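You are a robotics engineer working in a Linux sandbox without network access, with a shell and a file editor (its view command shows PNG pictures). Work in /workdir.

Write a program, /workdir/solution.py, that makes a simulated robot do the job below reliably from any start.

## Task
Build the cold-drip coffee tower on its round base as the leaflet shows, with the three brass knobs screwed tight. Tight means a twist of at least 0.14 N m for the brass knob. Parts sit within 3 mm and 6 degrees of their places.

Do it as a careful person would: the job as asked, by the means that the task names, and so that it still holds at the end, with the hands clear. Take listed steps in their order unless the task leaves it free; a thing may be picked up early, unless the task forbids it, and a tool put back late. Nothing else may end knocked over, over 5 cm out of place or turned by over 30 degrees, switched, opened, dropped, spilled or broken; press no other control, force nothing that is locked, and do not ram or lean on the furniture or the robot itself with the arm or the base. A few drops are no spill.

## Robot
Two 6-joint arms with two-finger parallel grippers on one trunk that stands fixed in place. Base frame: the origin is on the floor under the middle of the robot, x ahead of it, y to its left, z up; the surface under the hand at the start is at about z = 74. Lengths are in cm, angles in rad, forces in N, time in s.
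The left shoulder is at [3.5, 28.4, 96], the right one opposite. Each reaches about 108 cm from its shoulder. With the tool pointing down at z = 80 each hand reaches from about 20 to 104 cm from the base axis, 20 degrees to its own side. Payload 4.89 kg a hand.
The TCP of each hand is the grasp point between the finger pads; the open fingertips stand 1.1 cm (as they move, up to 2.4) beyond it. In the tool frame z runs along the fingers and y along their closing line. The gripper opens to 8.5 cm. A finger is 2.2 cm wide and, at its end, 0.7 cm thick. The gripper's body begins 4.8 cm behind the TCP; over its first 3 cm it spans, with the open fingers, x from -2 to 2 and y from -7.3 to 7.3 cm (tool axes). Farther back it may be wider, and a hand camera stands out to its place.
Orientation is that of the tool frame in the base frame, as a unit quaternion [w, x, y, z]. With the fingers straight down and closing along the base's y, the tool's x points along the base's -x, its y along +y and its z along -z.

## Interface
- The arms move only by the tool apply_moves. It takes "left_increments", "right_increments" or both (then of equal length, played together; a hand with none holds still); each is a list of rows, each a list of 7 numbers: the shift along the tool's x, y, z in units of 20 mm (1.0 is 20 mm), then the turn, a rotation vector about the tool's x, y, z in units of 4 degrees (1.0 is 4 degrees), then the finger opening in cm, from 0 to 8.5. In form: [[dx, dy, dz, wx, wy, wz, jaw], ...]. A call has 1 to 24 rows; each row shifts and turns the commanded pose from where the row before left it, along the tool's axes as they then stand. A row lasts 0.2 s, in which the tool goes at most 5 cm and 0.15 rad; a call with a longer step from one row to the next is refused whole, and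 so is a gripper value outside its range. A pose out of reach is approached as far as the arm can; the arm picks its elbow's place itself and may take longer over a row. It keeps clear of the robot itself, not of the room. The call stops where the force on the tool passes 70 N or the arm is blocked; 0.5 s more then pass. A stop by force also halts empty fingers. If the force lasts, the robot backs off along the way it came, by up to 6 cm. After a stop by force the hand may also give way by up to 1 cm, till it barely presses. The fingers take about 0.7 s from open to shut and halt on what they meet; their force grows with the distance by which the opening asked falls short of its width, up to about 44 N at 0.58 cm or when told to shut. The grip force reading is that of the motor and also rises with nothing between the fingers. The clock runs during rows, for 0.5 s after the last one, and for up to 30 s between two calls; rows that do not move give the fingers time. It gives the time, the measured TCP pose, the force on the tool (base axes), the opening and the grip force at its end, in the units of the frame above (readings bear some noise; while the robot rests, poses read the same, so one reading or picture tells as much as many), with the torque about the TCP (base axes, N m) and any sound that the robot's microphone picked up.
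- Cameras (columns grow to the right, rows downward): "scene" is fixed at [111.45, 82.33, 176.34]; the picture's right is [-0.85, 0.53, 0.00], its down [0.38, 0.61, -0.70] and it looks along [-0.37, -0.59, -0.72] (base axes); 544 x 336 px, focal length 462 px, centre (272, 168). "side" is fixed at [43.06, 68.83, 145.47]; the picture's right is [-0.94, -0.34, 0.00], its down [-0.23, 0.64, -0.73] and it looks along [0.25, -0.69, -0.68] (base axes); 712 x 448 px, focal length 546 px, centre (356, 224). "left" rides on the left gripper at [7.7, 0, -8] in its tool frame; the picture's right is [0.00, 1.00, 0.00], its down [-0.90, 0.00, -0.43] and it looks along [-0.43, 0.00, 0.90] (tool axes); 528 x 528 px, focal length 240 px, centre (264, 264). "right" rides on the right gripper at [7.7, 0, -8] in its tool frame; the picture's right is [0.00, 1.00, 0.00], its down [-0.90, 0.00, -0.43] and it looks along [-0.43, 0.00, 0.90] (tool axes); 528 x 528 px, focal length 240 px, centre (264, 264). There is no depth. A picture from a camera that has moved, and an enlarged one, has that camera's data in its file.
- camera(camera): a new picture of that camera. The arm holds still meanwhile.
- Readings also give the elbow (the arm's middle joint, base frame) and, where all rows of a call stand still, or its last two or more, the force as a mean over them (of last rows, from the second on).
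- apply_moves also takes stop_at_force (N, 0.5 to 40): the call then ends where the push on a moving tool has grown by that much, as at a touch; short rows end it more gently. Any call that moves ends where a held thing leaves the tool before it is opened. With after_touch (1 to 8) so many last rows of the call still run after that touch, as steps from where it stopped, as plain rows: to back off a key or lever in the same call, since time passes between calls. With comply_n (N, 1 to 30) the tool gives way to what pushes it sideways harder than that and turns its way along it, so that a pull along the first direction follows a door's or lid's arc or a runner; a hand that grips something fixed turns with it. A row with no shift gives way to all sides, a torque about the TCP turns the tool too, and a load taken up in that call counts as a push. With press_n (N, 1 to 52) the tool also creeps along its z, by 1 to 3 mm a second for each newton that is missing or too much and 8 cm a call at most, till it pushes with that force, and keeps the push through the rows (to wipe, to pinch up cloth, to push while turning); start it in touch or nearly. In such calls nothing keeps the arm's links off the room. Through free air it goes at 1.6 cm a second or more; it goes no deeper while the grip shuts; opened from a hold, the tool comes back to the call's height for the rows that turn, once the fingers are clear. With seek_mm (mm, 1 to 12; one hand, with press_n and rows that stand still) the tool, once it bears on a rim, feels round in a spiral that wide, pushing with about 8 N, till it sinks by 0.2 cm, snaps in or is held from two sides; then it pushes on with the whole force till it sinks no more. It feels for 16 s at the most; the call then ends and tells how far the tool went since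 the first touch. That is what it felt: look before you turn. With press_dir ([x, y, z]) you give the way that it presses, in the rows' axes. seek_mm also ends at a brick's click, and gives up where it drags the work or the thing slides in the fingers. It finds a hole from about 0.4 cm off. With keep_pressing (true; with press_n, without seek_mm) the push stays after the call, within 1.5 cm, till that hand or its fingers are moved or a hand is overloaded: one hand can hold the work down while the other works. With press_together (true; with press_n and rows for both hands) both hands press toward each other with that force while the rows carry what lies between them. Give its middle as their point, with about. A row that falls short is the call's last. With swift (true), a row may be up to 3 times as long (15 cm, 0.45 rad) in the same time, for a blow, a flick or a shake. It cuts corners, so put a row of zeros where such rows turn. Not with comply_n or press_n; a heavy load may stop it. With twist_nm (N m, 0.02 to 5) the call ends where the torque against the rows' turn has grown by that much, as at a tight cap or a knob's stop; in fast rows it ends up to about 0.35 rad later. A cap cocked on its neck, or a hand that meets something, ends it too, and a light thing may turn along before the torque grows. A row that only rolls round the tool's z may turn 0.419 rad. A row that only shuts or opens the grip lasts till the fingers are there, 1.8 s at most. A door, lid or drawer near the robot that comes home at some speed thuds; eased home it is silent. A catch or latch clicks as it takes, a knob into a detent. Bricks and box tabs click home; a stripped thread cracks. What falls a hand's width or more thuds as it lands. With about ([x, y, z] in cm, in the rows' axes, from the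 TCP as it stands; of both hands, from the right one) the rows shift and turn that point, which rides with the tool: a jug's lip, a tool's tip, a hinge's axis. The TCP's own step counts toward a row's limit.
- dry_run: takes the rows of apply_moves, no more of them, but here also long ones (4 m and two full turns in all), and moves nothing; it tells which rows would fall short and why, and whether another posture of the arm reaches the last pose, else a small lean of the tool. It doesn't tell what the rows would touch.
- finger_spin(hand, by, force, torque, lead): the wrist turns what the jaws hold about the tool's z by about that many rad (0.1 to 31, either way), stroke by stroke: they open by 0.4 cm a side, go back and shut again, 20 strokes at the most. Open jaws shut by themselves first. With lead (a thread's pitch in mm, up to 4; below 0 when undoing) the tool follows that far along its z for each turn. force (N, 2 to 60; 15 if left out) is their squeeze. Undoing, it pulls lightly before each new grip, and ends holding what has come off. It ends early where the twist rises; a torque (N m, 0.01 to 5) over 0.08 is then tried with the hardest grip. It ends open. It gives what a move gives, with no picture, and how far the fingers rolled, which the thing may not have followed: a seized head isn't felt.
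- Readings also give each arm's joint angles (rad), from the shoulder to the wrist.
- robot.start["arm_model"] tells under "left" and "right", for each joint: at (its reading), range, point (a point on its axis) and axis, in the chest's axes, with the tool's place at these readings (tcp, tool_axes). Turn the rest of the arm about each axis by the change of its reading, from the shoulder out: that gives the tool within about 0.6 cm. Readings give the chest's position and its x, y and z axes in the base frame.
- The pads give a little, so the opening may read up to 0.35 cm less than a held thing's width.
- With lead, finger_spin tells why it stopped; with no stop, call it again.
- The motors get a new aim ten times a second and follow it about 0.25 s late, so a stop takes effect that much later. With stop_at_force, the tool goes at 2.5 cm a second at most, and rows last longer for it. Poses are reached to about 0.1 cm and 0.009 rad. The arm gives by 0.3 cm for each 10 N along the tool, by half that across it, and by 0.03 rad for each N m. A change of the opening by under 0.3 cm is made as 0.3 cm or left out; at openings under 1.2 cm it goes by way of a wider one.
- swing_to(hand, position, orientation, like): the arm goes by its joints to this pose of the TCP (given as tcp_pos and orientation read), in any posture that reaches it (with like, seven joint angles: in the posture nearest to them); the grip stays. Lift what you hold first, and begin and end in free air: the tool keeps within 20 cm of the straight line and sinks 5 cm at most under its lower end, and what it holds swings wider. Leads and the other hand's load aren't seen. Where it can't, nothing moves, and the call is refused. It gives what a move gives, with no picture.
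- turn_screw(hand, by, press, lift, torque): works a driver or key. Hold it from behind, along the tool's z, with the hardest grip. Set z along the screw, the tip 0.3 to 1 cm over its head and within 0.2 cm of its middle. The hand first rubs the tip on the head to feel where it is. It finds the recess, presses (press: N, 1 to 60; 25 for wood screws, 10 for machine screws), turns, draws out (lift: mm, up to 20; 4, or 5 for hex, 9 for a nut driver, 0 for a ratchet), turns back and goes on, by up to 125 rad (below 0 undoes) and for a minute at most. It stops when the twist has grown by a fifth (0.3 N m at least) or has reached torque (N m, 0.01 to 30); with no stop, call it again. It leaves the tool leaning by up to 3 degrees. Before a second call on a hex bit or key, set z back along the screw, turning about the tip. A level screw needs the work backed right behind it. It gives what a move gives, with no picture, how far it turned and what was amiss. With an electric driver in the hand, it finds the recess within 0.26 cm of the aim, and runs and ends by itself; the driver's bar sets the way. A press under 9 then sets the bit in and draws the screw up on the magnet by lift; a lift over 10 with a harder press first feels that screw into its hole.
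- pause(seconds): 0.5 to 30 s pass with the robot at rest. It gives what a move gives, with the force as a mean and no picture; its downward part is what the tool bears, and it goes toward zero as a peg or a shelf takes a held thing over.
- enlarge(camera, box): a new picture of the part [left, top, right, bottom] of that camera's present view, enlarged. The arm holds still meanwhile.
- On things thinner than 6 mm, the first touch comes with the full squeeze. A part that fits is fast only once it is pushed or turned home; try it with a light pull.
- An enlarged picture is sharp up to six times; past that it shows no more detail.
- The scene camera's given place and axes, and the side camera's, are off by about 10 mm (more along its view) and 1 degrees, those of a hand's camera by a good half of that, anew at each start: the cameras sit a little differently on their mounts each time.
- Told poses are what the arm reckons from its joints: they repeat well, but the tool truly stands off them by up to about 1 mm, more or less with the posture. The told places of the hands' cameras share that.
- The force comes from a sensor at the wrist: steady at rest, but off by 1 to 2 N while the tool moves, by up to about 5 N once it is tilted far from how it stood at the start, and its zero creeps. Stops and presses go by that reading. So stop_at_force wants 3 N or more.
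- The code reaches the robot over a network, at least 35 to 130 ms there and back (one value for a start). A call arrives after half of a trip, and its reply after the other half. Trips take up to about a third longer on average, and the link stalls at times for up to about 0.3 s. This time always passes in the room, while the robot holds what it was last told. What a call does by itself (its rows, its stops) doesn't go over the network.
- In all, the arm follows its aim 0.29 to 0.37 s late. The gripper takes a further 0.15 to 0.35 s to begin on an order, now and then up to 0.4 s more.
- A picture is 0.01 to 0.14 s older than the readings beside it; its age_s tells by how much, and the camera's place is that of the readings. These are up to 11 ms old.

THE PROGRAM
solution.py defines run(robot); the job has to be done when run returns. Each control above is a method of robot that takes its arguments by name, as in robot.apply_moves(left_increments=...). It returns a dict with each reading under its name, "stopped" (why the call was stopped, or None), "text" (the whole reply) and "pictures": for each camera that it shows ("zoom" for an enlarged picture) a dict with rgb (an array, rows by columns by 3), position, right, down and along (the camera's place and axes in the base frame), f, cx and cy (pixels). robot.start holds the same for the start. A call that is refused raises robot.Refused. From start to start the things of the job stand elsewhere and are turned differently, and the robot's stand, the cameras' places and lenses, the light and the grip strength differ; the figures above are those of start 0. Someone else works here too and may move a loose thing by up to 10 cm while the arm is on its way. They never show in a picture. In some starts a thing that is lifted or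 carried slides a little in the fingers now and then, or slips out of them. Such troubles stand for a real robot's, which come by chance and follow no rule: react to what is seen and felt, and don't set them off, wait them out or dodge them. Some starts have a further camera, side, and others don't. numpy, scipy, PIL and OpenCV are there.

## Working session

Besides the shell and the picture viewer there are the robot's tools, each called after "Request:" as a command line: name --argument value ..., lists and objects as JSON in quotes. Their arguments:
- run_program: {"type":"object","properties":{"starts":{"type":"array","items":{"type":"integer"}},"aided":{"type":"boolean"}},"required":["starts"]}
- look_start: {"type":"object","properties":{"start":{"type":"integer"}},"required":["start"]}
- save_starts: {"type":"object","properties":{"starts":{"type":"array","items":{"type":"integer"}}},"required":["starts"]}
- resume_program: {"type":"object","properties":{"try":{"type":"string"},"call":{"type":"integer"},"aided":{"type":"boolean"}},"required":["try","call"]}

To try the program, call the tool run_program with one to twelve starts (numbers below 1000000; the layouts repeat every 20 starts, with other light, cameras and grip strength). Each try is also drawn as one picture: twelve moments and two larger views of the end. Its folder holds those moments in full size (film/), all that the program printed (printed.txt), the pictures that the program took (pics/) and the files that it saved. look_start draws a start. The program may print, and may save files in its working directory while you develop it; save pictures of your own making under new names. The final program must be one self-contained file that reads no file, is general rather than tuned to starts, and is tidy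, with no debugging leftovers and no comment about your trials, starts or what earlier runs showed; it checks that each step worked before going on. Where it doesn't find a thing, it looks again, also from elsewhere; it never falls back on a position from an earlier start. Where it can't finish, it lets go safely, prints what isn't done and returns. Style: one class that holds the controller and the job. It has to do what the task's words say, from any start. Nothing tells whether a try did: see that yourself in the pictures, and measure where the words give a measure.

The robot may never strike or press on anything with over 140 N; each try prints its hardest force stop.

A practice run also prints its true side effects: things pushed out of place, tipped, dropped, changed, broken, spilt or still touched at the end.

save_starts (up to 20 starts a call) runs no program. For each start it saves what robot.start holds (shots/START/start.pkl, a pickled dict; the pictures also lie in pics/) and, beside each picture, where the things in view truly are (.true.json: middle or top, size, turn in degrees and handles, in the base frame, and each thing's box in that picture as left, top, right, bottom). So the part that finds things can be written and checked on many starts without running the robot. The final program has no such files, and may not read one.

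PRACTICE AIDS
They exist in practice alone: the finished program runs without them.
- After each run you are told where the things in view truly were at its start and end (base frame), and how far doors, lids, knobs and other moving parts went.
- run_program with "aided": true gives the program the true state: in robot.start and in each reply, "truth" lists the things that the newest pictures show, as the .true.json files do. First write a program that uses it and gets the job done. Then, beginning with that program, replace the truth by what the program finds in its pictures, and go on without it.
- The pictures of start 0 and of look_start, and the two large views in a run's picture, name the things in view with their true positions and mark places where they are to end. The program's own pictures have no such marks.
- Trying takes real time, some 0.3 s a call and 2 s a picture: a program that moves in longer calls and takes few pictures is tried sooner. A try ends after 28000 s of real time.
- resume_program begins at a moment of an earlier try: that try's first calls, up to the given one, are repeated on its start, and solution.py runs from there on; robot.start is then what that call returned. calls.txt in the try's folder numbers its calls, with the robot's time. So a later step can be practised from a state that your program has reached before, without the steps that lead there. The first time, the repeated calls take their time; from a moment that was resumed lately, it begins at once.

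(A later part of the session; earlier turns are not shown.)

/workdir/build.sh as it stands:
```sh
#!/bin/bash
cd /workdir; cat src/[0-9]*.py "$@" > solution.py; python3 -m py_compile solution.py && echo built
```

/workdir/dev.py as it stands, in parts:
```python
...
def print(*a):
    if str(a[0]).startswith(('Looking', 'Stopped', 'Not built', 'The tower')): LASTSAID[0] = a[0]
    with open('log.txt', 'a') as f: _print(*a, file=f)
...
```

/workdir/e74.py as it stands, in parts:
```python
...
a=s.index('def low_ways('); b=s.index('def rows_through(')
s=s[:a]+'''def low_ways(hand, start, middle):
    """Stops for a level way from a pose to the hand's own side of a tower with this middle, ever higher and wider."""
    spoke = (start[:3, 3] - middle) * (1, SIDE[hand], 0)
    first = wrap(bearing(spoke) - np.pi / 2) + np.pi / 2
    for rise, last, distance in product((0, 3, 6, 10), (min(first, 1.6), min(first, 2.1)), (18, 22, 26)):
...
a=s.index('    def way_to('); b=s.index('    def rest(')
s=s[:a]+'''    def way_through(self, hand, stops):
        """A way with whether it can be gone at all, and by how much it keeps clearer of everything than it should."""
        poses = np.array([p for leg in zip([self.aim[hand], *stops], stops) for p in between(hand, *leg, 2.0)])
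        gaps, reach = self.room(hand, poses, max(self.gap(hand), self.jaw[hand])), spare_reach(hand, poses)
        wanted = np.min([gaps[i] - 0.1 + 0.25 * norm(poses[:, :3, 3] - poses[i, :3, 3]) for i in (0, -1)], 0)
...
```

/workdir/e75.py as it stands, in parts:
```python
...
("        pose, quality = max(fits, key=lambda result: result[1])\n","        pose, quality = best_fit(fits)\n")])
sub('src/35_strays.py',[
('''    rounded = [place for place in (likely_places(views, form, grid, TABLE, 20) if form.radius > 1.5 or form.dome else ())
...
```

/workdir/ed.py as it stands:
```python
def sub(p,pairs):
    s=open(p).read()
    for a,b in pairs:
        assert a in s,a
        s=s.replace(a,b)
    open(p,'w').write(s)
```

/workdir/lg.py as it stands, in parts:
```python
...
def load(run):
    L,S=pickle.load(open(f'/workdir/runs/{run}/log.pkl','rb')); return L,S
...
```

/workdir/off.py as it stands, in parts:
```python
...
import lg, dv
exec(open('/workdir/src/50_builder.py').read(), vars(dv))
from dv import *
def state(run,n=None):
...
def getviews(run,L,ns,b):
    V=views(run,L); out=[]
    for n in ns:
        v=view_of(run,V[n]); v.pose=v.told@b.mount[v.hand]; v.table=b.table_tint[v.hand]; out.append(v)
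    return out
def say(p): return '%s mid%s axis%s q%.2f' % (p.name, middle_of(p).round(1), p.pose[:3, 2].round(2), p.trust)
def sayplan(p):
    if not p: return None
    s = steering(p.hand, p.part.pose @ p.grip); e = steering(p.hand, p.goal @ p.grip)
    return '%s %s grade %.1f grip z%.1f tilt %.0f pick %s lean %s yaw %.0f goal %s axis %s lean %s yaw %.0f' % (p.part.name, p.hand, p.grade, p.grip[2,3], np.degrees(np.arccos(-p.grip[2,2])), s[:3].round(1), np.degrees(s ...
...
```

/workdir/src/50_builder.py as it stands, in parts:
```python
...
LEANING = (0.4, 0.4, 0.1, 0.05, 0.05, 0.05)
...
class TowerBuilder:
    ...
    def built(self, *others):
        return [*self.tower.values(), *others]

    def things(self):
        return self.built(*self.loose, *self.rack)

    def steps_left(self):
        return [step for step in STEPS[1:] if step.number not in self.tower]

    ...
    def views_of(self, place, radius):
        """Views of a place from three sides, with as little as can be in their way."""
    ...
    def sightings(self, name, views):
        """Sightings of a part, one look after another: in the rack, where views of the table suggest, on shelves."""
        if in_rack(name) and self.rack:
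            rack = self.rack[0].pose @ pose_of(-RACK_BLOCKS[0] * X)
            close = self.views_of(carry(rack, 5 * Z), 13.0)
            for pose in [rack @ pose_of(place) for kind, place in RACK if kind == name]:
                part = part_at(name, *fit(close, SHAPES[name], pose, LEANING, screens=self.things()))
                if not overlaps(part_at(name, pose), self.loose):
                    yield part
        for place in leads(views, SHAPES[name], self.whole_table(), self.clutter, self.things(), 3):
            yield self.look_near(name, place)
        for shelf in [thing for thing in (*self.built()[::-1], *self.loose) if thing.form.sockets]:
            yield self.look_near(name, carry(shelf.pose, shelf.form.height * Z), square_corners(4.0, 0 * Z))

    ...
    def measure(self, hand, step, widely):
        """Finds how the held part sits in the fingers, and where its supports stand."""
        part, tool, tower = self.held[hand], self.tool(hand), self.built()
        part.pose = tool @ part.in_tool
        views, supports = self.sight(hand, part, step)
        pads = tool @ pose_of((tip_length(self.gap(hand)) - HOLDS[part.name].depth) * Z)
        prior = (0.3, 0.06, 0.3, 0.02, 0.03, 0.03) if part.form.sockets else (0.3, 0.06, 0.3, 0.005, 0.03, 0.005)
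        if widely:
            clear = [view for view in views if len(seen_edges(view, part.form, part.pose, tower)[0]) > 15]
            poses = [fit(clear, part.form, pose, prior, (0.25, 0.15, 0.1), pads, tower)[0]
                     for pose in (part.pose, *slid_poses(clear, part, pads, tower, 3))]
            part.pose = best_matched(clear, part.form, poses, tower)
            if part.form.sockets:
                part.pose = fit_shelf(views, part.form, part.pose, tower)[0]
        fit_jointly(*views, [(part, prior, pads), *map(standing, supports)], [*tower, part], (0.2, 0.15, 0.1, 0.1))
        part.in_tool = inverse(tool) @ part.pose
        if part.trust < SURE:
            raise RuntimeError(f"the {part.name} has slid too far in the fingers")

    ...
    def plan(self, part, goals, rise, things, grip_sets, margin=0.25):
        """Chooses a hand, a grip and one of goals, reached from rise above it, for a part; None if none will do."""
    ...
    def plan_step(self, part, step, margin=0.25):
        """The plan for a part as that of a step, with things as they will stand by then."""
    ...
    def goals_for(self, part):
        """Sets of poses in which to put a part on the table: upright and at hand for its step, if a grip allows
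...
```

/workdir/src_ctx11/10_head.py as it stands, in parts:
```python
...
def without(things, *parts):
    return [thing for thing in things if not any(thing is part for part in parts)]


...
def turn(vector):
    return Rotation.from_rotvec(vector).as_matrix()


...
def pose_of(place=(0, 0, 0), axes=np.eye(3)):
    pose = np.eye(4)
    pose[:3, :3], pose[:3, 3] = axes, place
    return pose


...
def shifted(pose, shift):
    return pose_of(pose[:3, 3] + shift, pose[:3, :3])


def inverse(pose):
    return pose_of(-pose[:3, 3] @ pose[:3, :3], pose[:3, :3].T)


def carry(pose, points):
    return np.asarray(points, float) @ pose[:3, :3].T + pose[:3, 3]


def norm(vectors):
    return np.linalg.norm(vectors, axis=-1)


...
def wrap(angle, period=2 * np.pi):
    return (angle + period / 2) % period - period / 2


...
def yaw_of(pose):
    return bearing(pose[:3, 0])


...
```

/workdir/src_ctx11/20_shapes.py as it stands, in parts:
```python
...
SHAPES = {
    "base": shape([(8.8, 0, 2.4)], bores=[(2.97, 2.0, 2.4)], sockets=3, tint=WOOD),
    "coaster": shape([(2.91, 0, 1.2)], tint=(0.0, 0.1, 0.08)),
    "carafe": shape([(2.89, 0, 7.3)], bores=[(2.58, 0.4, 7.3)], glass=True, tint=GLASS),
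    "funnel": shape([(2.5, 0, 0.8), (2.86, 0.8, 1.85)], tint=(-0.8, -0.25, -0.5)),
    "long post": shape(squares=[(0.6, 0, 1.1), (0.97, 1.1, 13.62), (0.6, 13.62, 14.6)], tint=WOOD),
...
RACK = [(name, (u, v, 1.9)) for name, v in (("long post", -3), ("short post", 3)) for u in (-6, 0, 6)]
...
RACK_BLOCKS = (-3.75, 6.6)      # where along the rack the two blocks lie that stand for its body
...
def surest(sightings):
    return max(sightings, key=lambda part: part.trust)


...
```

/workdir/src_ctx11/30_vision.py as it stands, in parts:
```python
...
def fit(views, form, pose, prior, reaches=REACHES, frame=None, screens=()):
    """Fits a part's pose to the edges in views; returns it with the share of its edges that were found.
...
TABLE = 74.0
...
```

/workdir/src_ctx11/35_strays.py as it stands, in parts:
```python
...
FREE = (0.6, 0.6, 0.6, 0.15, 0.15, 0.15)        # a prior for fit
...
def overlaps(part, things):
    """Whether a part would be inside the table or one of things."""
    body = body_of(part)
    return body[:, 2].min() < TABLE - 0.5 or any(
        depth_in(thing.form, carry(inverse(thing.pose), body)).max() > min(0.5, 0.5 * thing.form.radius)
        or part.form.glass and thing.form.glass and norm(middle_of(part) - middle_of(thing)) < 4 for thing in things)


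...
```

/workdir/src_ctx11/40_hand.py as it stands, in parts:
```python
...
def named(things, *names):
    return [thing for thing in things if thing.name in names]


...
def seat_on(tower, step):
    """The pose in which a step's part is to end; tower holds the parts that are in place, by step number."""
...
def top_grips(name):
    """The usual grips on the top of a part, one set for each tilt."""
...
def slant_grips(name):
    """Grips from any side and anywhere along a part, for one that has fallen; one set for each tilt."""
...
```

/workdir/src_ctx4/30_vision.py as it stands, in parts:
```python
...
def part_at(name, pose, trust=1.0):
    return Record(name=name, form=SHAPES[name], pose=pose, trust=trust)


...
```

View /workdir/v/a.png

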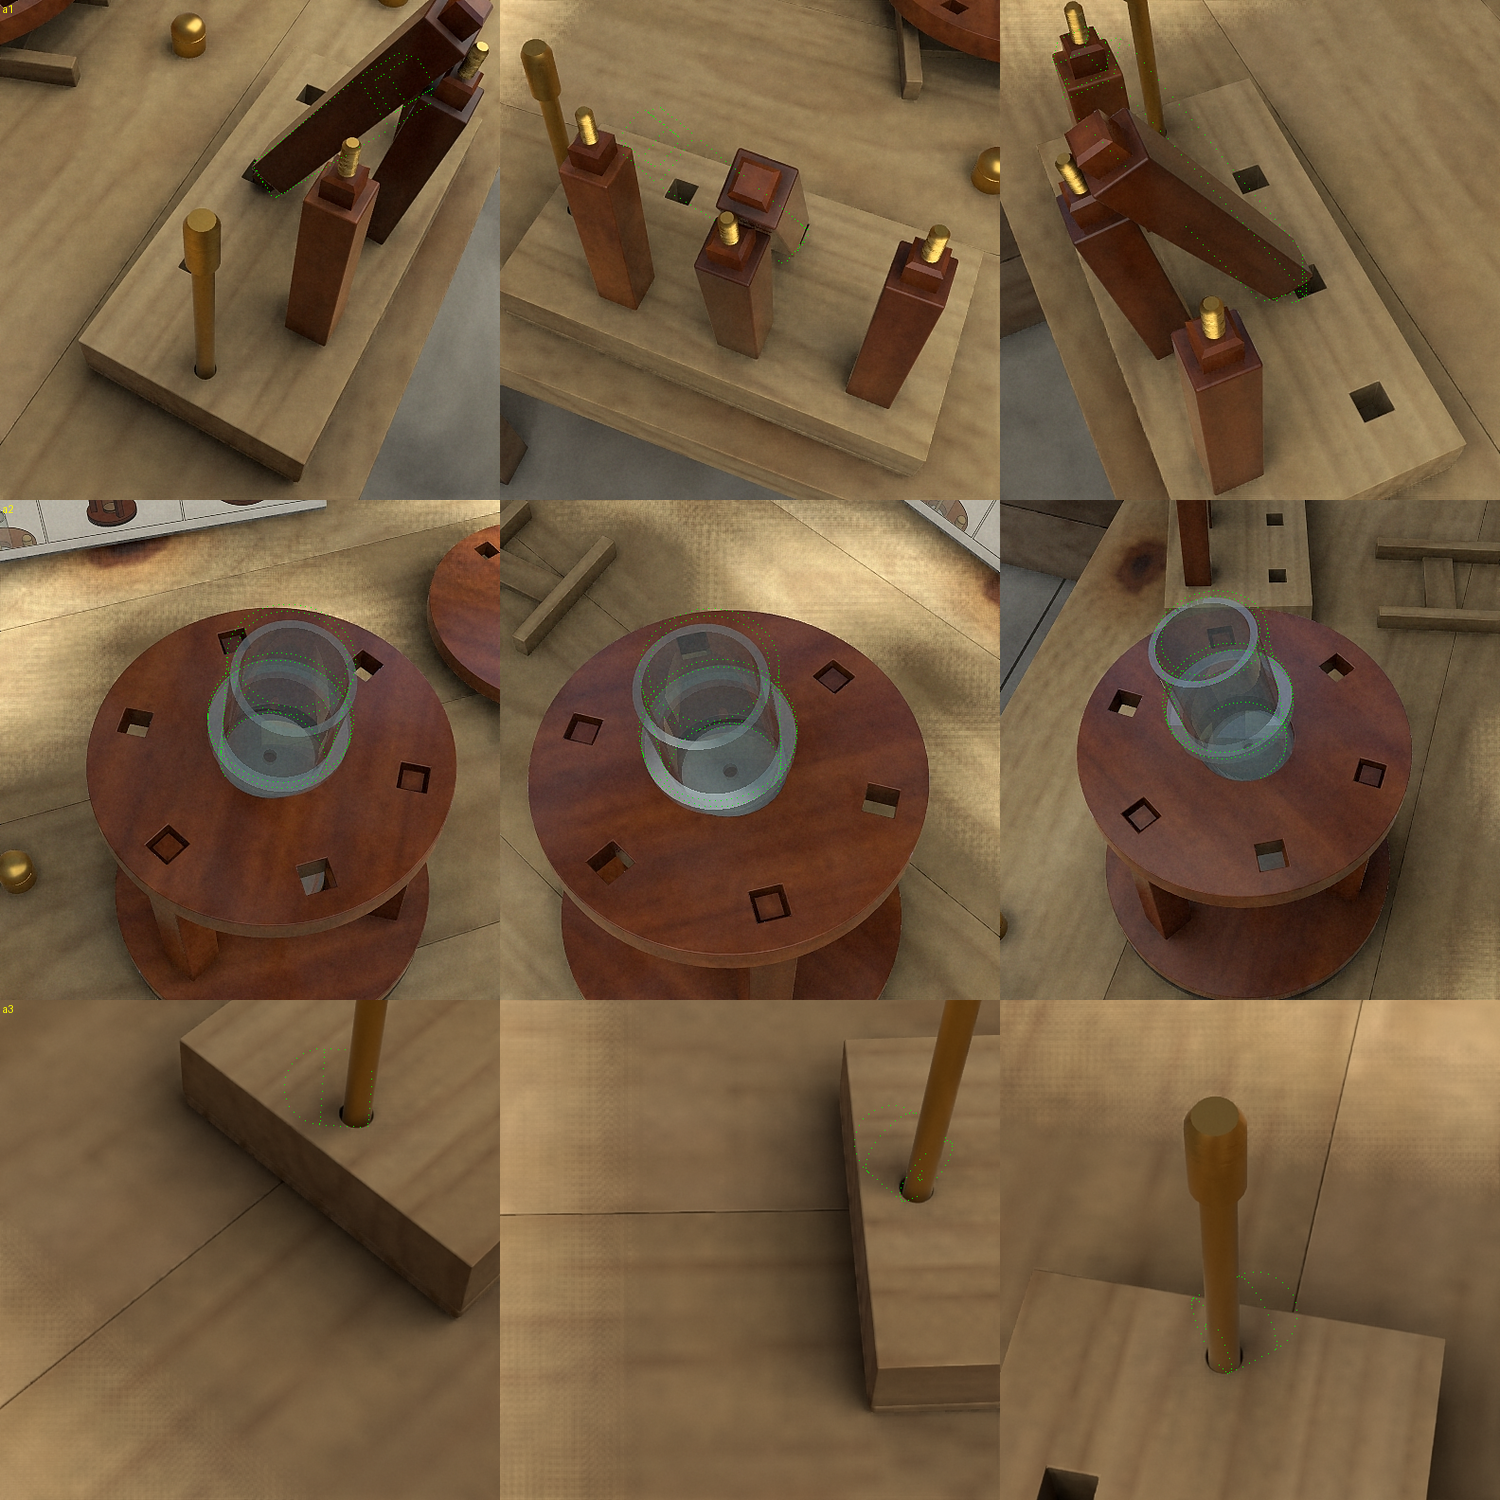

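```bash
cd /workdir && cat > t129.py <<'EOF'
import glob,re,os,pickle,numpy as np
for f in sorted(glob.glob('runs/0[123]*/log.txt')):
    ls=open(f).read().split('\n'); pick=None
    for i,l in enumerate(ls):
        if l.startswith('== '): pick=l
        if 'left the tool' in l or ('slipped out' in l and l.startswith('Looking') and not any('FORCED' in x or 'left the tool' in x for x in ls[max(i-4,0):i])):
            if any('FORCED' in x for x in ls[max(i-4,0):i]): continue
            m=re.match(r'== (.*?) #(\d+).*pick (\[.*?\]).*goal (\[.*?\])',pick or '')
            prev=next((x for x in ls[i::-1] if x.strip().startswith('#')),'')
            fo=next((x for x in ls[i:] if 'FOUND' in x and '[]' not in x),'')
            print(f[5:8],f[14:-8],m and m.groups(),prev.strip()[:26],fo.strip()[7:90], 'BUILT' if any('tower is built' in x for x in ls) else '')
EOF
python3 t129.py | sed 's/  */ /g'
```

```text
017 296 ('knob', '458', '[76.4 24.7 76.9]', '[ 76.7 7.2 101.3]') #467 apply_ {} z96.99 F[1. 
017 297 ('long post', '106', '[56.7 16. 89. ]', '[74.3 -3.2 75.4]') #115 apply_ {} z97.61 F[-0 
018 295 ('short post', '310', '[63.2 28.5 86.3]', '[75.8 -5.9 89.3]') #320 apply_ {} z109.99 F[- 
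018 296 ('shower disk', '258', '[ 69.9 -28.4 77. ]', '[72.8 11.9 95.8]') #267 apply_ {} z104.98 F[0 
018 297 ('basket', '236', '[ 52.4 -36.2 80.9]', '[68. -3.1 89.9]') #244 apply_ {} z84.88 F[0. 
023 301 ('short post', '866', '[57.8 33.2 86.3]', '[64.6 4. 89.3]') #876 apply_ {} z105.43 F[- 
023 301 ('short post', '1135', '[ 48.9 -16.2 76.7]', '[64.5 4. 89.3]') #1145 apply_ {} z100.17 F[ 
023 302 ('knob', '63', '[80.6 15.6 76.7]', '[84.5 67.9 74. ]') #72 apply_ {} z83.24 F[-1. 
024 308 ('middle shelf', '343', '[93. 45.5 76.1]', '[76.6 -5.2 88.9]') #351 apply_ {} z80.26 F[0. BUILT
024 308 ('flask lid', '814', '[ 73.7 -45.1 77. ]', '[ 76.5 -5.2 108.4]') #823 apply_ {} z109.33 F[- BUILT
025 316 ('knob', '663', '[58.2 7.7 76.7]', '[ 75. 17.8 101.2]') #672 apply_ {} z111.07 F[0 
026 401 ('knob', '495', '[89.5 45.1 76.7]', '[ 60.3 -0.5 101.3]') #504 apply_ {} z80.67 F[0. BUILT
026 401 ('knob', '557', '[86.3 46.9 76.7]', '[ 60.3 -0.5 101.3]') #566 apply_ {} z80.65 F[0. BUILT
026 402 ('knob', '79', '[80.5 15.6 76.7]', '[61.5 59.3 74.3]') #87 apply_ {} z80.64 F[-0. BUILT
026 405 ('knob', '551', '[45.7 9.5 76.7]', '[ 59.9 -9.7 101.2]') #560 apply_ {} z83.69 F[0. BUILT
027 408 ('knob', '184', '[ 88. -12.3 76.7]', '[ 66.8 -55.4 74.3]') #193 apply_ {} z83.57 F[-0 BUILT
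027 408 ('top shelf', '619', '[ 90.5 -50.5 76.1]', '[76.6 -5.1 99.8]') #628 apply_ {} z80.26 F[0. BUILT
027 409 ('carafe', '114', '[61.1 -5. 80.6]', '[68.3 7.6 77.2]') #122 apply_ {} z84.68 F[0. 
027 414 ('shower disk', '361', '[ 49.4 -42.8 77. ]', '[ 68. -16.2 95.9]') #371 apply_ {} z104.88 F[- 
027 414 ('short post', '497', '[50.6 22. 86.5]', '[ 71.3 -11.1 89.3]') #508 apply_ {} z104.88 F[0 
027 415 ('flask', '580', '[ 72. -41.2 83.3]', '[73.1 -0.4 99.1]') #588 apply_ {} z87.25 F[0. BUILT
029 409 ('carafe', '123', '[67.7 -8.1 80.6]', '[68.2 7.6 77.2]') #134 apply_ {} z87.55 F[0. 
029 417 ('short post', '368', '[50.7 17. 86.3]', '[71.2 2.3 89.3]') #381 apply_ {} z105.39 F[0 BUILT
029 417 ('knob', '641', '[53.6 3.9 76.7]', '[ 61.7 -2.6 101.3]') #652 apply_ {} z113.69 F[0 BUILT
029 420 ('knob', '562', '[ 59. -11.2 76.7]', '[ 66.1 -3.3 101.3]') #571 apply_ {} z80.79 F[0. 
029 420 ('knob', '704', '[76.2 12. 76.9]', '[ 75.3 -8.7 101.3]') #717 apply_ {} z89.13 F[1. 
029 422 ('knob', '77', '[86.6 10.2 76.9]', '[ 81. -38.6 74.3]') #86 apply_ {} z80.89 F[-0. BUILT
029 422 ('shower disk', '456', '[ 62.1 -15.8 77. ]', '[67.5 10.6 95.9]') #469 apply_ {} z99.48 F[0. BUILT
029 422 ('valve stem', '884', '[55.5 42.4 88. ]', '[67.4 10.7 99.5]') #897 apply_ {} z108.55 F[0 BUILT
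029 425 ('knob', '644', '[ 49.5 -13.6 76.9]', '[ 62.5 0.7 101.2]') #657 apply_ {} z109.06 F[- BUILT
030 431 ('basket', '287', '[ 55.2 -10.3 80.9]', '[68.8 -0.3 89.8]') #298 apply_ {} z106.99 F[0 'basket mid[ 57.4 -16.8 77.4] axis[ 0. 0. -1.] q0.75'] 
030 431 ('basket', '346', '[ 58.6 -16.8 76.1]', '[ 85. -49.5 75.8]') #358 apply_ {} z94.85 F[1. 'basket mid[ 68.2 -16.3 76.3] axis[-0.97 -0.22 0.13] q0.75'] 
030 431 ('knob', '737', '[55.6 6.7 76.7]', '[ 74.9 0.2 101.2]') #748 apply_ {} z89.86 F[0. 'knob mid[58.7 11.1 75. ] axis[-0.62 -0.79 0. ] q0.78'] 
030 432 ('basket', '285', '[ 60.7 -43.1 80.9]', '[68.4 -3.8 89.8]') #294 apply_ {} z84.89 F[0. 'basket mid[ 60.5 -42.8 77.3] axis[-0. 0. 1.] q0.74'] 
030 432 ('short post', '452', '[53.8 32.2 86.3]', '[71.2 -9.3 89.3]') #461 apply_ {} z90.36 F[0. 'short post mid[53.8 32.1 82.4] axis[0. 0. 1.] q0.89'] 
030 433 ('carafe', '78', '[ 59.2 -11.4 80.6]', '[58.4 4.2 77.2]') #87 apply_ {} z85.15 F[0.4 'carafe mid[ 58.4 -10.4 77.7] axis[ 0. -0. 1.] q0.67'] BUILT
030 434 ('short post', '388', '[50.7 10.2 86.3]', '[ 61.7 -15.9 89.3]') #401 apply_ {} z111.36 F[0 'short post mid[67.1 1. 80.5] axis[0. 0. 1.] q0.79'] BUILT
030 435 ('knob', '623', '[67.4 12.6 76.7]', '[ 76.8 4.6 101.2]') #632 apply_ {} z80.70 F[0. 'knob mid[67.2 10.5 75. ] axis[ 0.03 -1. -0. ] q0.67'] BUILT
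032 438 ('middle shelf', '234', '[79.5 28.3 77.7]', '[73.3 -3.1 88.9]') #243 apply_ {} z81.88 F[0. 'middle shelf mid[79.4 23.3 76.3] axis[-0. 0. 1.] q0.84'] BUILT
032 443 ('knob', '552', '[ 62.7 -16.4 76.7]', '[ 66.1 -3.5 101.2]') #565 apply_ {} z100.99 F[0 'knob mid[64.1 -8.2 75. ] axis[ 0.55 -0.83 0. ] q0.81'] BUILT
032 443 ('knob', '700', '[ 77.2 -41.9 76.7]', '[ 66.1 -3.5 101.2]') #709 apply_ {} z80.62 F[0. 'knob mid[ 76.5 -47.6 75. ] axis[-0.07 1. 0. ] q0.69'] BUILT
032 444 ('knob', '742', '[75.5 32.4 76.7]', '[ 76.2 12.6 101.3]') #756 apply_ {} z108.75 F[0 'knob mid[57.8 19. 75. ] axis[0.86 0.51 0. ] q0.83'] BUILT
032 448 ('long post', '490', '[70.9 31.6 89.2]', '[82.9 -5.5 75.2]') #501 apply_ {} z103.46 F[0 'long post mid[81.7 -1.6 77.4] axis[-0.27 -0.96 0.01] q0.65'] BUILT
033 429 ('short post', '618', '[57.3 37.9 86.3]', '[71.3 2. 89.2]') #632 apply_ {} z111.30 F[0 'short post mid[67.9 25.6 80.5] axis[-0. -0. 1.] q0.69'] 
033 433 ('middle shelf', '370', '[77.2 33.4 77.2]', '[58.5 4.2 89. ]') #381 apply_ {} z81.30 F[-0 'middle shelf mid[73.2 20.2 76.1] axis[-0.01 -0.18 0.98] q0.87'] 
033 434 ('knob', '1132', '[97.5 25.4 76.9]', '[ 71.4 -11.2 101.3]') #1141 apply_ {} z80.92 F[0 'knob mid[98.2 23.1 75. ] axis[-0.01 -1. 0. ] q0.75'] BUILT
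033 435 ('top shelf', '337', '[ 91.6 -27.3 77.4]', '[ 88. -50.4 74.3]') #346 apply_ {} z81.61 F[-0 'top shelf mid[ 91.3 -30.9 75.6] axis[ 0.05 -0.11 0.99] q0.79'] BUILT
```

```bash
cd /workdir && grep -n "^def " src/30_vision.py | tr '\n' ';' | cut -c1-2500; echo; for f in seen_edges edge_equations fit best_matched own_share slid_poses; do awk "/^def $f\\(/{p=1;print;next} /^def |^# ---/{p=0} p" src/30_vision.py; done
```

```text
14:def colour_planes(rgb):;20:def project(view, points):;25:def sample(view, points, image=None):;33:def edge_field(colours):;40:def edges_along(view, field, points, along):;48:def behind_fingers(view, points):;63:def behind_other_arm(view, points):;71:def seen_edges(view, form, pose, screens=()):;86:def find_edges(view, points, along, across, reach):;105:def edge_equations(view, form, pose, reach, screens=()):;114:def robust_step(rows, offsets, weights, scale, prior, drift):;124:def nudged(pose, step, frame):;130:def motion_rows(points, across, frame):;135:def fit(views, form, pose, prior, reaches=REACHES, frame=None, screens=()):;154:def best_fit(fits):;158:def fit_sideways(view, part, prior, reaches, screens):;165:def fit_shelf(views, form, pose, screens):;176:def fit_jointly(own, side, unknowns, screens, reaches=(0.4, 0.3, 0.2, 0.15, 0.1)):;202:def slid_poses(views, part, pads, screens, count):;223:def own_share(views, part, others, screens):;239:def best_matched(views, form, poses, screens):;258:def table_tint(views, grid):;264:def level_grid(middle, half_sizes):;269:def plan_view(view, grid, z):;276:def ring_kernel(inner, outer):;284:def ring_mean(image, inner, outer):;288:def roundness(colours, inside, radius, slack):;295:def face_of(form):;304:def likeness(form, colour):;313:def peaks(score, grid, count, apart):;324:def likely_places(views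, form, grid, foot, count):;343:def showing(views, form, pose):;349:def colour_match(views, form, pose):;361:def socket_yaw(views, form, pose):;378:def examine(views, name, pose):;399:def sightings_of(views, name, grid, table, count):;407:def fit_mount(views, rough):;440:def rack_poses(views, grid, count):;462:def rack_parts(views, grid):;480:def clutter_map(views, grid):;

def seen_edges(view, form, pose, screens=()):
    """The edge points of a part that a view shows, with their directions along and across the edge."""
    eye = view.pose[:3, 3]
    points, along = outline(form, carry(inverse(pose), eye))
    points, along = carry(pose, points), along @ pose[:3, :3].T
    across = np.cross(unit(points - eye), along)
    keep = (norm(across) > 0.2) & ~behind_fingers(view, points) & ~behind_other_arm(view, points)
    for screen in screens:
        if norm(screen.pose[:3, 3] - pose[:3, 3]) < 30:
            lines = carry(inverse(screen.pose), sight_lines(points[keep], eye))
            within_glass = screen.form.glass & (norm(lines[:, 0, :2]) < screen.form.radius)
            keep[keep] = within_glass | (depth_in(screen.form, lines).max(1) < 0.03)
    return points[keep], along[keep], unit(across[keep])


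def edge_equations(view, form, pose, reach, screens=()):
    """One view's evidence on a part's pose: edge points, directions across, offsets and weights."""
    points, along, across = seen_edges(view, form, pose, screens)
    if len(points):
        offset, strength, inside = find_edges(view, points, along, across, reach)
        return points[inside], across[inside], offset[inside], strength[inside]
    return points, across, np.zeros(0), np.zeros(0)


def fit(views, form, pose, prior, reaches=REACHES, frame=None, screens=()):
    """Fits a part's pose to the edges in views; returns it with the share of its edges that were found.

    prior holds how far it may be off in shift and turn, along the axes of frame.
    """
    drift, quality = np.zeros(6), 0.0
    for reach in reaches if views else ():
        about = pose_of(carry(pose, form.height / 2 * Z)) if frame is None else frame
        found = [edge_equations(view, form, pose, reach, screens) for view in views]
        points, across, offsets, weights = (np.concatenate(column) for column in zip(*found))
        if len(points) < 12:
            return pose, 0.0
        rows = motion_rows(points, across, about)
        step = robust_step(rows, offsets, weights, 0.4 * reach, np.asarray(prior), drift)
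        pose, drift = nudged(pose, step, about), drift + step
        quality = np.mean(weights * (np.abs(offsets - rows @ step) < 0.07))
    return pose, quality


def best_matched(views, form, poses, screens):
    """The first of poses, unless the edges in views clearly speak for another."""
    merits = np.array([1 - 0.7 * norm(turn_vector(pose @ inverse(poses[0]))) for pose in poses])
    for view in views:
        found = [edge_equations(view, form, pose, 0.1, screens)[2:] for pose in poses]
        least = max(len(found[0][0]), 12)
        merits *= [weights @ (np.abs(offsets) < 0.07) / max(len(offsets), least) for offsets, weights in found]
    return poses[merits.argmax() if merits.max() > 1.1 * merits[0] else 0]


def own_share(views, part, others, screens):
    """How well views show those edges of a part that none of others has (0 to 1)."""
    found = []
    for view in views:
        points, along, across = seen_edges(view, part.form, part.pose, screens)
        taken = [carry(other.pose, outline(other.form, carry(inverse(other.pose), view.pose[:3, 3]))[0])
                 for other in others if gap_between(part, other) < 1.5]
        own = cdist(points, np.vstack([np.empty((0, 3)), *taken])).min(1, initial=1.0) > 0.25
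        if own.any():
            offsets, strength, inside = find_edges(view, points[own], along[own], across[own], 0.1)
            spots = points[own] + offsets[:, None] * across[own]
            aligned = edges_along(view, unit(edge_field(view.image)), spots[None], along[own])[0] > 0.87
            found.extend((strength * aligned * (np.abs(offsets) < 0.07))[inside])
    return sum(found) / (len(found) + 5)


def slid_poses(views, part, pads, screens, count):
    """The poses to which a part has most likely slid and swung between the pads of a gripper."""
    slides = np.array([(x, 0, z) for x, z in product(np.arange(-1.5, 1.51, 0.1), repeat=2)]) @ pads[:3, :3].T
    slides = slides[slides[:, 2] < 0.45]
    swings = np.arange(-0.4, 0.4, 0.12 / max(part.form.height, 2 * part.form.radius))
    moves = [pads @ pose_of(axes=turn(Y * swing)) @ inverse(pads) for swing in swings]
    scores = np.zeros((len(moves), len(slides)))
    for view in views:
        points, along, _ = seen_edges(view, part.form, part.pose, screens)
        points, along = points[::len(points) // 120 + 1], along[::len(points) // 120 + 1]
        field = cv2.GaussianBlur(edge_field(view.image), (0, 0), 0.05 * view.f / norm((pads - view.pose)[:3, 3]))
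        for score, move in zip(scores, moves if len(points) else ()):
            score += edges_along(view, field, carry(move, points) + slides[:, None], along @ move[:3, :3].T).mean(1)
    poses, probe = [], part.form.edges[::len(part.form.edges) // 12, :3]
    for index in np.argsort(-scores, axis=None)[:3000]:
        pose = shifted(moves[index // len(slides)] @ part.pose, slides[index % len(slides)])
        if len(poses) < count and all(norm(carry(pose, probe) - carry(other, probe)).max() > 0.45 for other in poses):
            poses.append(pose)
    return poses
```

```bash
cd /workdir && cat > /tmp/e.py <<'EOF'
from ed import sub
sub('src/30_vision.py',[
('''def slid_poses(views, part, pads, screens, count):
    """The poses to which a part has most likely slid and swung between the pads of a gripper."""
    slides = np.array([(x, 0, z) for x, z in product(np.arange(-1.5, 1.51, 0.1), repeat=2)]) @ pads[:3, :3].T
    slides = slides[slides[:, 2] < 0.45]
    swings = np.arange(-0.4, 0.4, 0.12 / max(part.form.height, 2 * part.form.radius))
    moves = [pads @ pose_of(axes=turn(Y * swing)) @ inverse(pads) for swing in swings]
''','''def swung_poses(views, part, pivot, swings, slides, screens, count):
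    """The likeliest poses of a part that has made one of swings about a pivot, and then one of slides."""
    moves = [pivot @ pose_of(axes=turn(swing)) @ inverse(pivot) for swing in swings]
'''),
('''def own_share(''','''def slid_poses(views, part, pads, screens):
    """The poses to which a part has most likely slid and swung between the pads of a gripper."""
    slides = np.array([(x, 0, z) for x, z in product(np.arange(-1.5, 1.51, 0.1), repeat=2)]) @ pads[:3, :3].T
    swings = np.arange(-0.4, 0.4, 0.12 / max(part.form.height, 2 * part.form.radius))[:, None] * Y
    return swung_poses(views, part, pads, swings, slides[slides[:, 2] < 0.45], screens, 3)


def own_share('''),
])
sub('src/50_builder.py',[('slid_poses(clear, part, pads, tower, 3)','slid_poses(clear, part, pads, tower)')])
open('src/35_strays.py','a').write('''

def stuck_in(views, name, seat, depth, things):
    """The best fit of a part whose foot is in a hole of some depth over its seat, however far down and askew."""
    part = part_at(name, shifted(seat, depth * Z))
    leans = np.linspace(-0.55, 0.55, 2 * int(max(part.form.height, 2 * part.form.radius)) + 1)
    swings = [(x, y, 0) for x, y in product(leans, repeat=2) if np.hypot(x, y) < 0.56]
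    slides = np.array([*product((-0.3, 0, 0.3), (-0.3, 0, 0.3), np.arange(-depth, 0.1, 0.15))])
    fits = []
    for pose in swung_poses(views, part, part.pose, swings, slides, things, 8):
        pose = fit(views, part.form, pose, FREE, (0.4, 0.3, 0.2, 0.15, 0.1), screens=things)[0]
        fits.append(part_at(name, pose, own_share(views, part_at(name, pose), things, things)))
    return surest(fits)
''')
EOF
PYTHONPATH=. python3 /tmp/e.py; cat > t130.py <<'EOF'
from off import *
import time
def states(run):
    L,S=load(run); return sorted(S)
def go(run,n,ns,name,where):
    b,L=state(run,n); vs=getviews(run,L,ns,b)
    if where=='rack':
        rack = b.rack[0].pose @ pose_of(-RACK_BLOCKS[0] * X)
        seats=[(rack@pose_of(p),3.0-p[2]) for k,p in RACK if k==name]
    else:
        st=b.steps_left()[0]; seats=[(seat_on(b.tower,st),st.catches[-1])]; assert st.name==name, st.name
    for seat,d in seats:
        t=time.time(); print(run,ns,say(stuck_in(vs,name,seat,d,b.things())),'%.0fs'%(time.time()-t), overlaps(part_at(name,seat),b.loose))
if __name__=='__main__':
    for r in ('033_start432','033_start439','033_start441','033_start433'): print(r,states(r))
    print([e[1]['n'] for e in load('033_start432')[0] if e[0]=='view' and 215<e[1]['n']<260])
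EOF
python3 t130.py
```

```text
033_start432 [62, 88, 112, 140, 164, 188, 200, 234, 350, 464]
033_start439 [76, 104, 129, 158, 171, 201, 264, 291, 318, 344, 388, 403, 427, 529, 645]
033_start441 [91, 126, 162, 191, 214, 225, 253, 267, 294, 318, 342, 369, 411, 439, 453, 486, 601, 693, 714, 727, 751, 950, 1132]
033_start433 [49, 76, 103, 127, 140, 171, 237, 270, 300, 327, 353, 381, 418, 432, 480, 510, 539, 566, 593, 621, 634, 674, 701, 735, 762, 823, 838, 864, 967, 1070, 1153, 1217, 1283, 1309, 1413, 1517]
[219, 222, 225, 228, 231, 234, 240, 244, 248, 256]
```

```bash
cd /workdir && cat > t131.py <<'EOF'
from t130 import *
go('033_start432',234,[240,244,248],'long post','rack')
go('033_start439',427,[475,479,483],'brew cylinder','seat')
go('033_start441',486,[531,535,539],'basket','seat')
go('033_start433',864,[910,914,918],'knob','seat')
go('033_start432',234,[292,296,300],'long post','seat')
EOF
python3 t131.py; python3 lg.py 033_start432 240 244 248
```

```text
Traceback (most recent call last):
  File "/workdir/t131.py", line 2, in <module>
    go('033_start432',234,[240,244,248],'long post','rack')
    ~~^^^^^^^^^^^^^^^^^^^^^^^^^^^^^^^^^^^^^^^^^^^^^^^^^^^^^
  File "/workdir/t130.py", line 13, in go
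    t=time.time(); print(run,ns,say(stuck_in(vs,name,seat,d,b.things())),'%.0fs'%(time.time()-t), overlaps(part_at(name,seat),b.loose))
                                    ~~~~~~~~^^^^^^^^^^^^^^^^^^^^^^^^^^^
  File "<string>", line 931, in stuck_in
  File "<string>", line 463, in swung_poses
NameError: name 'pads' is not defined. Did you mean: 'peaks'?
```

```bash
cd /workdir && sed -i 's/0.05 \* view.f \/ norm((pads - view.pose)/0.05 * view.f \/ norm((pivot - view.pose)/' src/30_vision.py && python3 t131.py
```

```text
033_start432 [240, 244, 248] long post mid[54.9 20.1 82.4] axis[-0.48  0.03  0.87] q0.23 5s False
033_start432 [240, 244, 248] long post mid[55.1 25.8 83.7] axis[-0.47  0.01  0.88] q0.81 4s False
033_start432 [240, 244, 248] long post mid[56.5 31.5 82.3] axis[-0.48  0.07  0.88] q0.21 4s False
033_start439 [475, 479, 483] brew cylinder mid[66.3  0.  93.4] axis[-0.21 -0.01  0.98] q0.68 8s False
033_start441 [531, 535, 539] basket mid[66.4 -1.7 93.2] axis[0.   0.09 1.  ] q0.17 5s False
033_start433 [910, 914, 918] knob mid[ 52.2   5.  102.9] axis[-0.3  -0.22  0.93] q0.13 2s False
033_start432 [292, 296, 300] long post mid[ 65.6 -10.6  83.1] axis[ 0.06 -0.18  0.98] q0.16 5s False
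```

```bash
cd /workdir && cat > /tmp/e.py <<'EOF'
from ed import sub
sub('src/50_builder.py',[
('''        """Sightings of a part, one look after another: in the rack, where views of the table suggest, on shelves."""
''','''        """Sightings of a part, one look after another: in the rack, where views of the table suggest, in its seat,
        and on the shelves."""
'''),
('''            for pose in [rack @ pose_of(place) for kind, place in RACK if kind == name]:
                part = part_at(name, *fit(close, SHAPES[name], pose, LEANING, screens=self.things()))
                if not overlaps(part_at(name, pose), self.loose):
                    yield part
''','''            for seat in [rack @ pose_of(place) for kind, place in RACK if kind == name]:
                if not overlaps(part_at(name, seat), self.loose):
                    yield stuck_in(close, name, seat, TABLE + SHAPES["rack"].height - seat[2, 3], self.things())
'''),
('''        for shelf in [thing for thing in (*self.built()[::-1], *self.loose) if thing.form.sockets]:
''','''        for step in named(self.steps_left()[:1], name):
            seat, half = seat_on(self.tower, step), SHAPES[name].height / 2
            yield stuck_in(self.views_of(carry(seat, half * Z), 6 + half), name, seat, step.catches[-1], self.things())
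        for shelf in [thing for thing in (*self.built()[::-1], *self.loose) if thing.form.sockets]:
'''),
])
EOF
PYTHONPATH=. python3 /tmp/e.py; cat > t132.py <<'EOF'
from t130 import *
run='033_start432'; b,L=state(run,234); vs=getviews(run,L,[240,244,248],b)
rack = b.rack[0].pose @ pose_of(-RACK_BLOCKS[0] * X); print(rack[:3,3])
for k,p in RACK[3:]:
    seat=rack@pose_of(p); old=min(named(b.loose,k),key=lambda q:norm((q.pose-seat)[:3,3])); th=without(b.things(),old)
    n=stuck_in(vs,k,seat,TABLE+3-seat[2,3],th)
    print(say(n),'%.1f'%np.degrees(wrap(yaw_of(n.pose)-yaw_of(old.pose),np.pi/2)),'|',say(old),'|',say(part_at(k,*fit(vs,SHAPES[k],seat,LEANING,screens=th))))
print(say(stuck_in([],k,seat,1.1,th)))
seat=rack@pose_of(RACK[1][1]); p=stuck_in(vs,'long post',seat,1.1,b.things()); b.loose.append(p)
print(sayplan(b.plan_step(p,b.steps_left()[0])))
for goals in b.goals_for(p):
    print(len(goals), sayplan(goals and b.plan(p, goals, 3.0, b.things(), top_grips(p.name) + slant_grips(p.name))))
run='033_start439'; b,L=state(run,427); vs=getviews(run,L,[475,479,483],b); st=b.steps_left()[0]
p=stuck_in(vs,st.name,seat_on(b.tower,st),st.catches[-1],b.things()); b.loose.append(p); print(sayplan(b.plan_step(p,st)))
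EOF
python3 t132.py
```

```text
[55.93 25.81 74.  ]
short post mid[52.2 20.3 82.5] axis[ 0. -0.  1.] q0.72 -0.5 | short post mid[52.1 20.3 82.4] axis[0. 0. 1.] q0.70 | short post mid[52.2 20.3 82.5] axis[ 0. -0.  1.] q0.85
short post mid[52.  26.3 82.5] axis[-0.16  0.02  0.99] q0.68 -1.0 | short post mid[52.9 26.2 82.4] axis[0. 0. 1.] q0.70 | short post mid[52.9 26.2 82.5] axis[-0.  0.  1.] q0.50
short post mid[53.8 32.2 82.5] axis[0. 0. 1.] q0.78 -0.3 | short post mid[53.8 32.2 82.4] axis[0. 0. 1.] q0.70 | short post mid[53.8 32.2 82.5] axis[0. 0. 1.] q0.89
valve stem mid[57.4 36.  81.2] axis[ 0.   -0.03  1.  ] q0.67 -0.3 | valve stem mid[57.3 36.1 81.3] axis[0. 0. 1.] q0.70 | valve stem mid[57.3 36.  81.3] axis[ 0.   -0.03  1.  ] q0.79
valve stem mid[53.6 35.8 80.3] axis[-0.53 -0.01  0.85] q0.00
long post left grade 7.8 grip z13.7 tilt 15 pick [52.7 25.7 89.7] lean [  4. -13.] yaw -9 goal [65.1 -9.  75.3] axis [-0. -0.  1.] lean [ 0. 15.] yaw -33
200 long post left grade 7.9 grip z3.9 tilt 90 pick [58.4 25.4 81.6] lean [ 5. 62.] yaw -6 goal [95.6 44.8 75. ] axis [-1.  0.  0.] lean [ 0. -0.] yaw -0
288 long post left grade 7.9 grip z3.9 tilt 90 pick [58.4 25.4 81.6] lean [ 5. 62.] yaw -6 goal [86.  39.8 75. ] axis [-1.  0.  0.] lean [0. 0.] yaw -0
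brew cylinder left grade 17.3 grip z8.0 tilt 0 pick [65.5 -0.  97. ] lean [  7. -10.] yaw -30 goal [67.   0.1 86.7] axis [0. 0. 1.] lean [0. 0.] yaw -30
```

```bash
cd /workdir && grep "SEARCH" runs/033_start433/log.txt | tail -3; python3 lg.py 033_start433 $(grep "SEARCH" runs/033_start433/log.txt | tail -1 | sed 's/.*SEARCH \[\([0-9, ]*\)\].*/\1/' | tr -d ',')
```

```text
  SEARCH [1294, 1297, 1300, 1303, 1306, 1309] ['knob']
  SEARCH [1398, 1401, 1404, 1407, 1410, 1413] ['knob']
  SEARCH [1502, 1505, 1508, 1511, 1514, 1517] ['knob']
```

View /workdir/v/a.png

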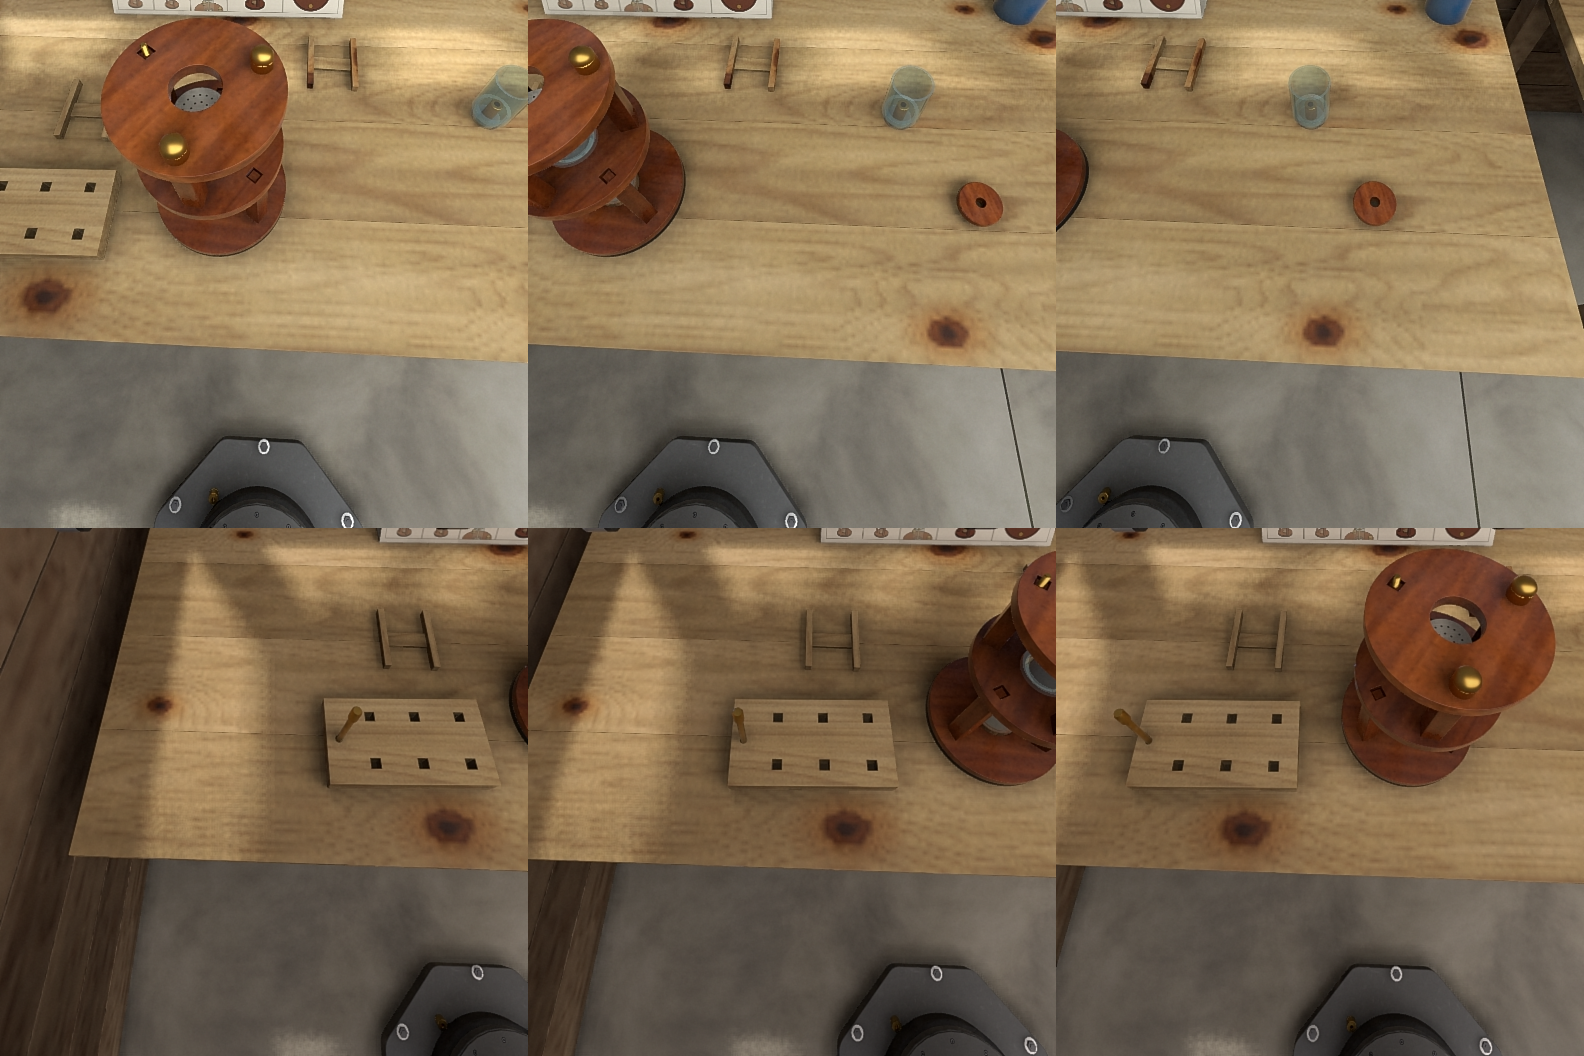

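```bash
cd /workdir && cat > /tmp/o.py <<'EOF'
LIMIT = 8500
def SETUP(b):
    g = np.random.default_rng(5 + int(abs(np.dot([*b.reading['left_tcp_pos'], *b.reading['right_tcp_pos']], [1, 7, 31, 101, 331, 997])) * 10))
    DROPS.update({int(g.integers(1, 15)): round(g.uniform(0.5, 1.0), 2), int(g.integers(15, 21)): round(g.uniform(0.3, 1.0), 2)}); print('drops', DROPS)
EOF
./build.sh && awk 'length>120{print FILENAME":"FNR}' solution.py; cat > lint.py <<'EOF'
import ast,builtins,collections,re,symtable
src=open('/workdir/solution.py').read(); t=ast.parse(src)
words=collections.Counter(re.findall(r'\w+',src))
for n in ast.walk(t):
    if isinstance(n,(ast.FunctionDef,ast.ClassDef)) and words[n.name]<2: print('unused',n.name)
top=symtable.symtable(src,'s','exec'); G={s.get_name() for s in top.get_symbols() if s.is_assigned() or s.is_imported()}
loads=collections.Counter(n.id for n in ast.walk(t) if isinstance(n,ast.Name) and isinstance(n.ctx,ast.Load))
for g in G:
    if not loads[g]: print('unused global',g)
def walk(tb):
    for s in tb.get_symbols():
        if s.is_global() and s.is_referenced() and s.get_name() not in G and not hasattr(builtins,s.get_name()): print('undefined',s.get_name(),tb.get_name())
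    for c in tb.get_children(): walk(c)
walk(top)
for f in ast.walk(t):
    if isinstance(f,ast.FunctionDef):
        ld={n.id for n in ast.walk(f) if isinstance(n,ast.Name) and isinstance(n.ctx,ast.Load)}
        st={n.id for n in ast.walk(f) if isinstance(n,ast.Name) and isinstance(n.ctx,ast.Store)}|{a.arg for a in f.args.args}
        for x in st-ld-{'_'}: print('unused local',f.name,x)
cls=[n for n in t.body if isinstance(n,ast.ClassDef)][0]
have={f.name for f in cls.body if isinstance(f,ast.FunctionDef)}|{n.attr for n in ast.walk(cls) if isinstance(n,ast.Attribute) and isinstance(n.ctx,ast.Store)}
used={n.attr for n in ast.walk(cls) if isinstance(n,ast.Attribute) and isinstance(n.value,ast.Name) and n.value.id=='self'}
print('missing attrs',used-have,'unused methods',{f.name for f in cls.body if isinstance(f,ast.FunctionDef)}-used)
EOF
python3 lint.py; cp solution.py clean_ctx12a.py; ./build.sh dev.py /tmp/o.py; python3 -c "import solution"
```

```text
built
unused __init__
unused local swung_poses score
missing attrs set() unused methods {'__init__', 'run'}
built
```

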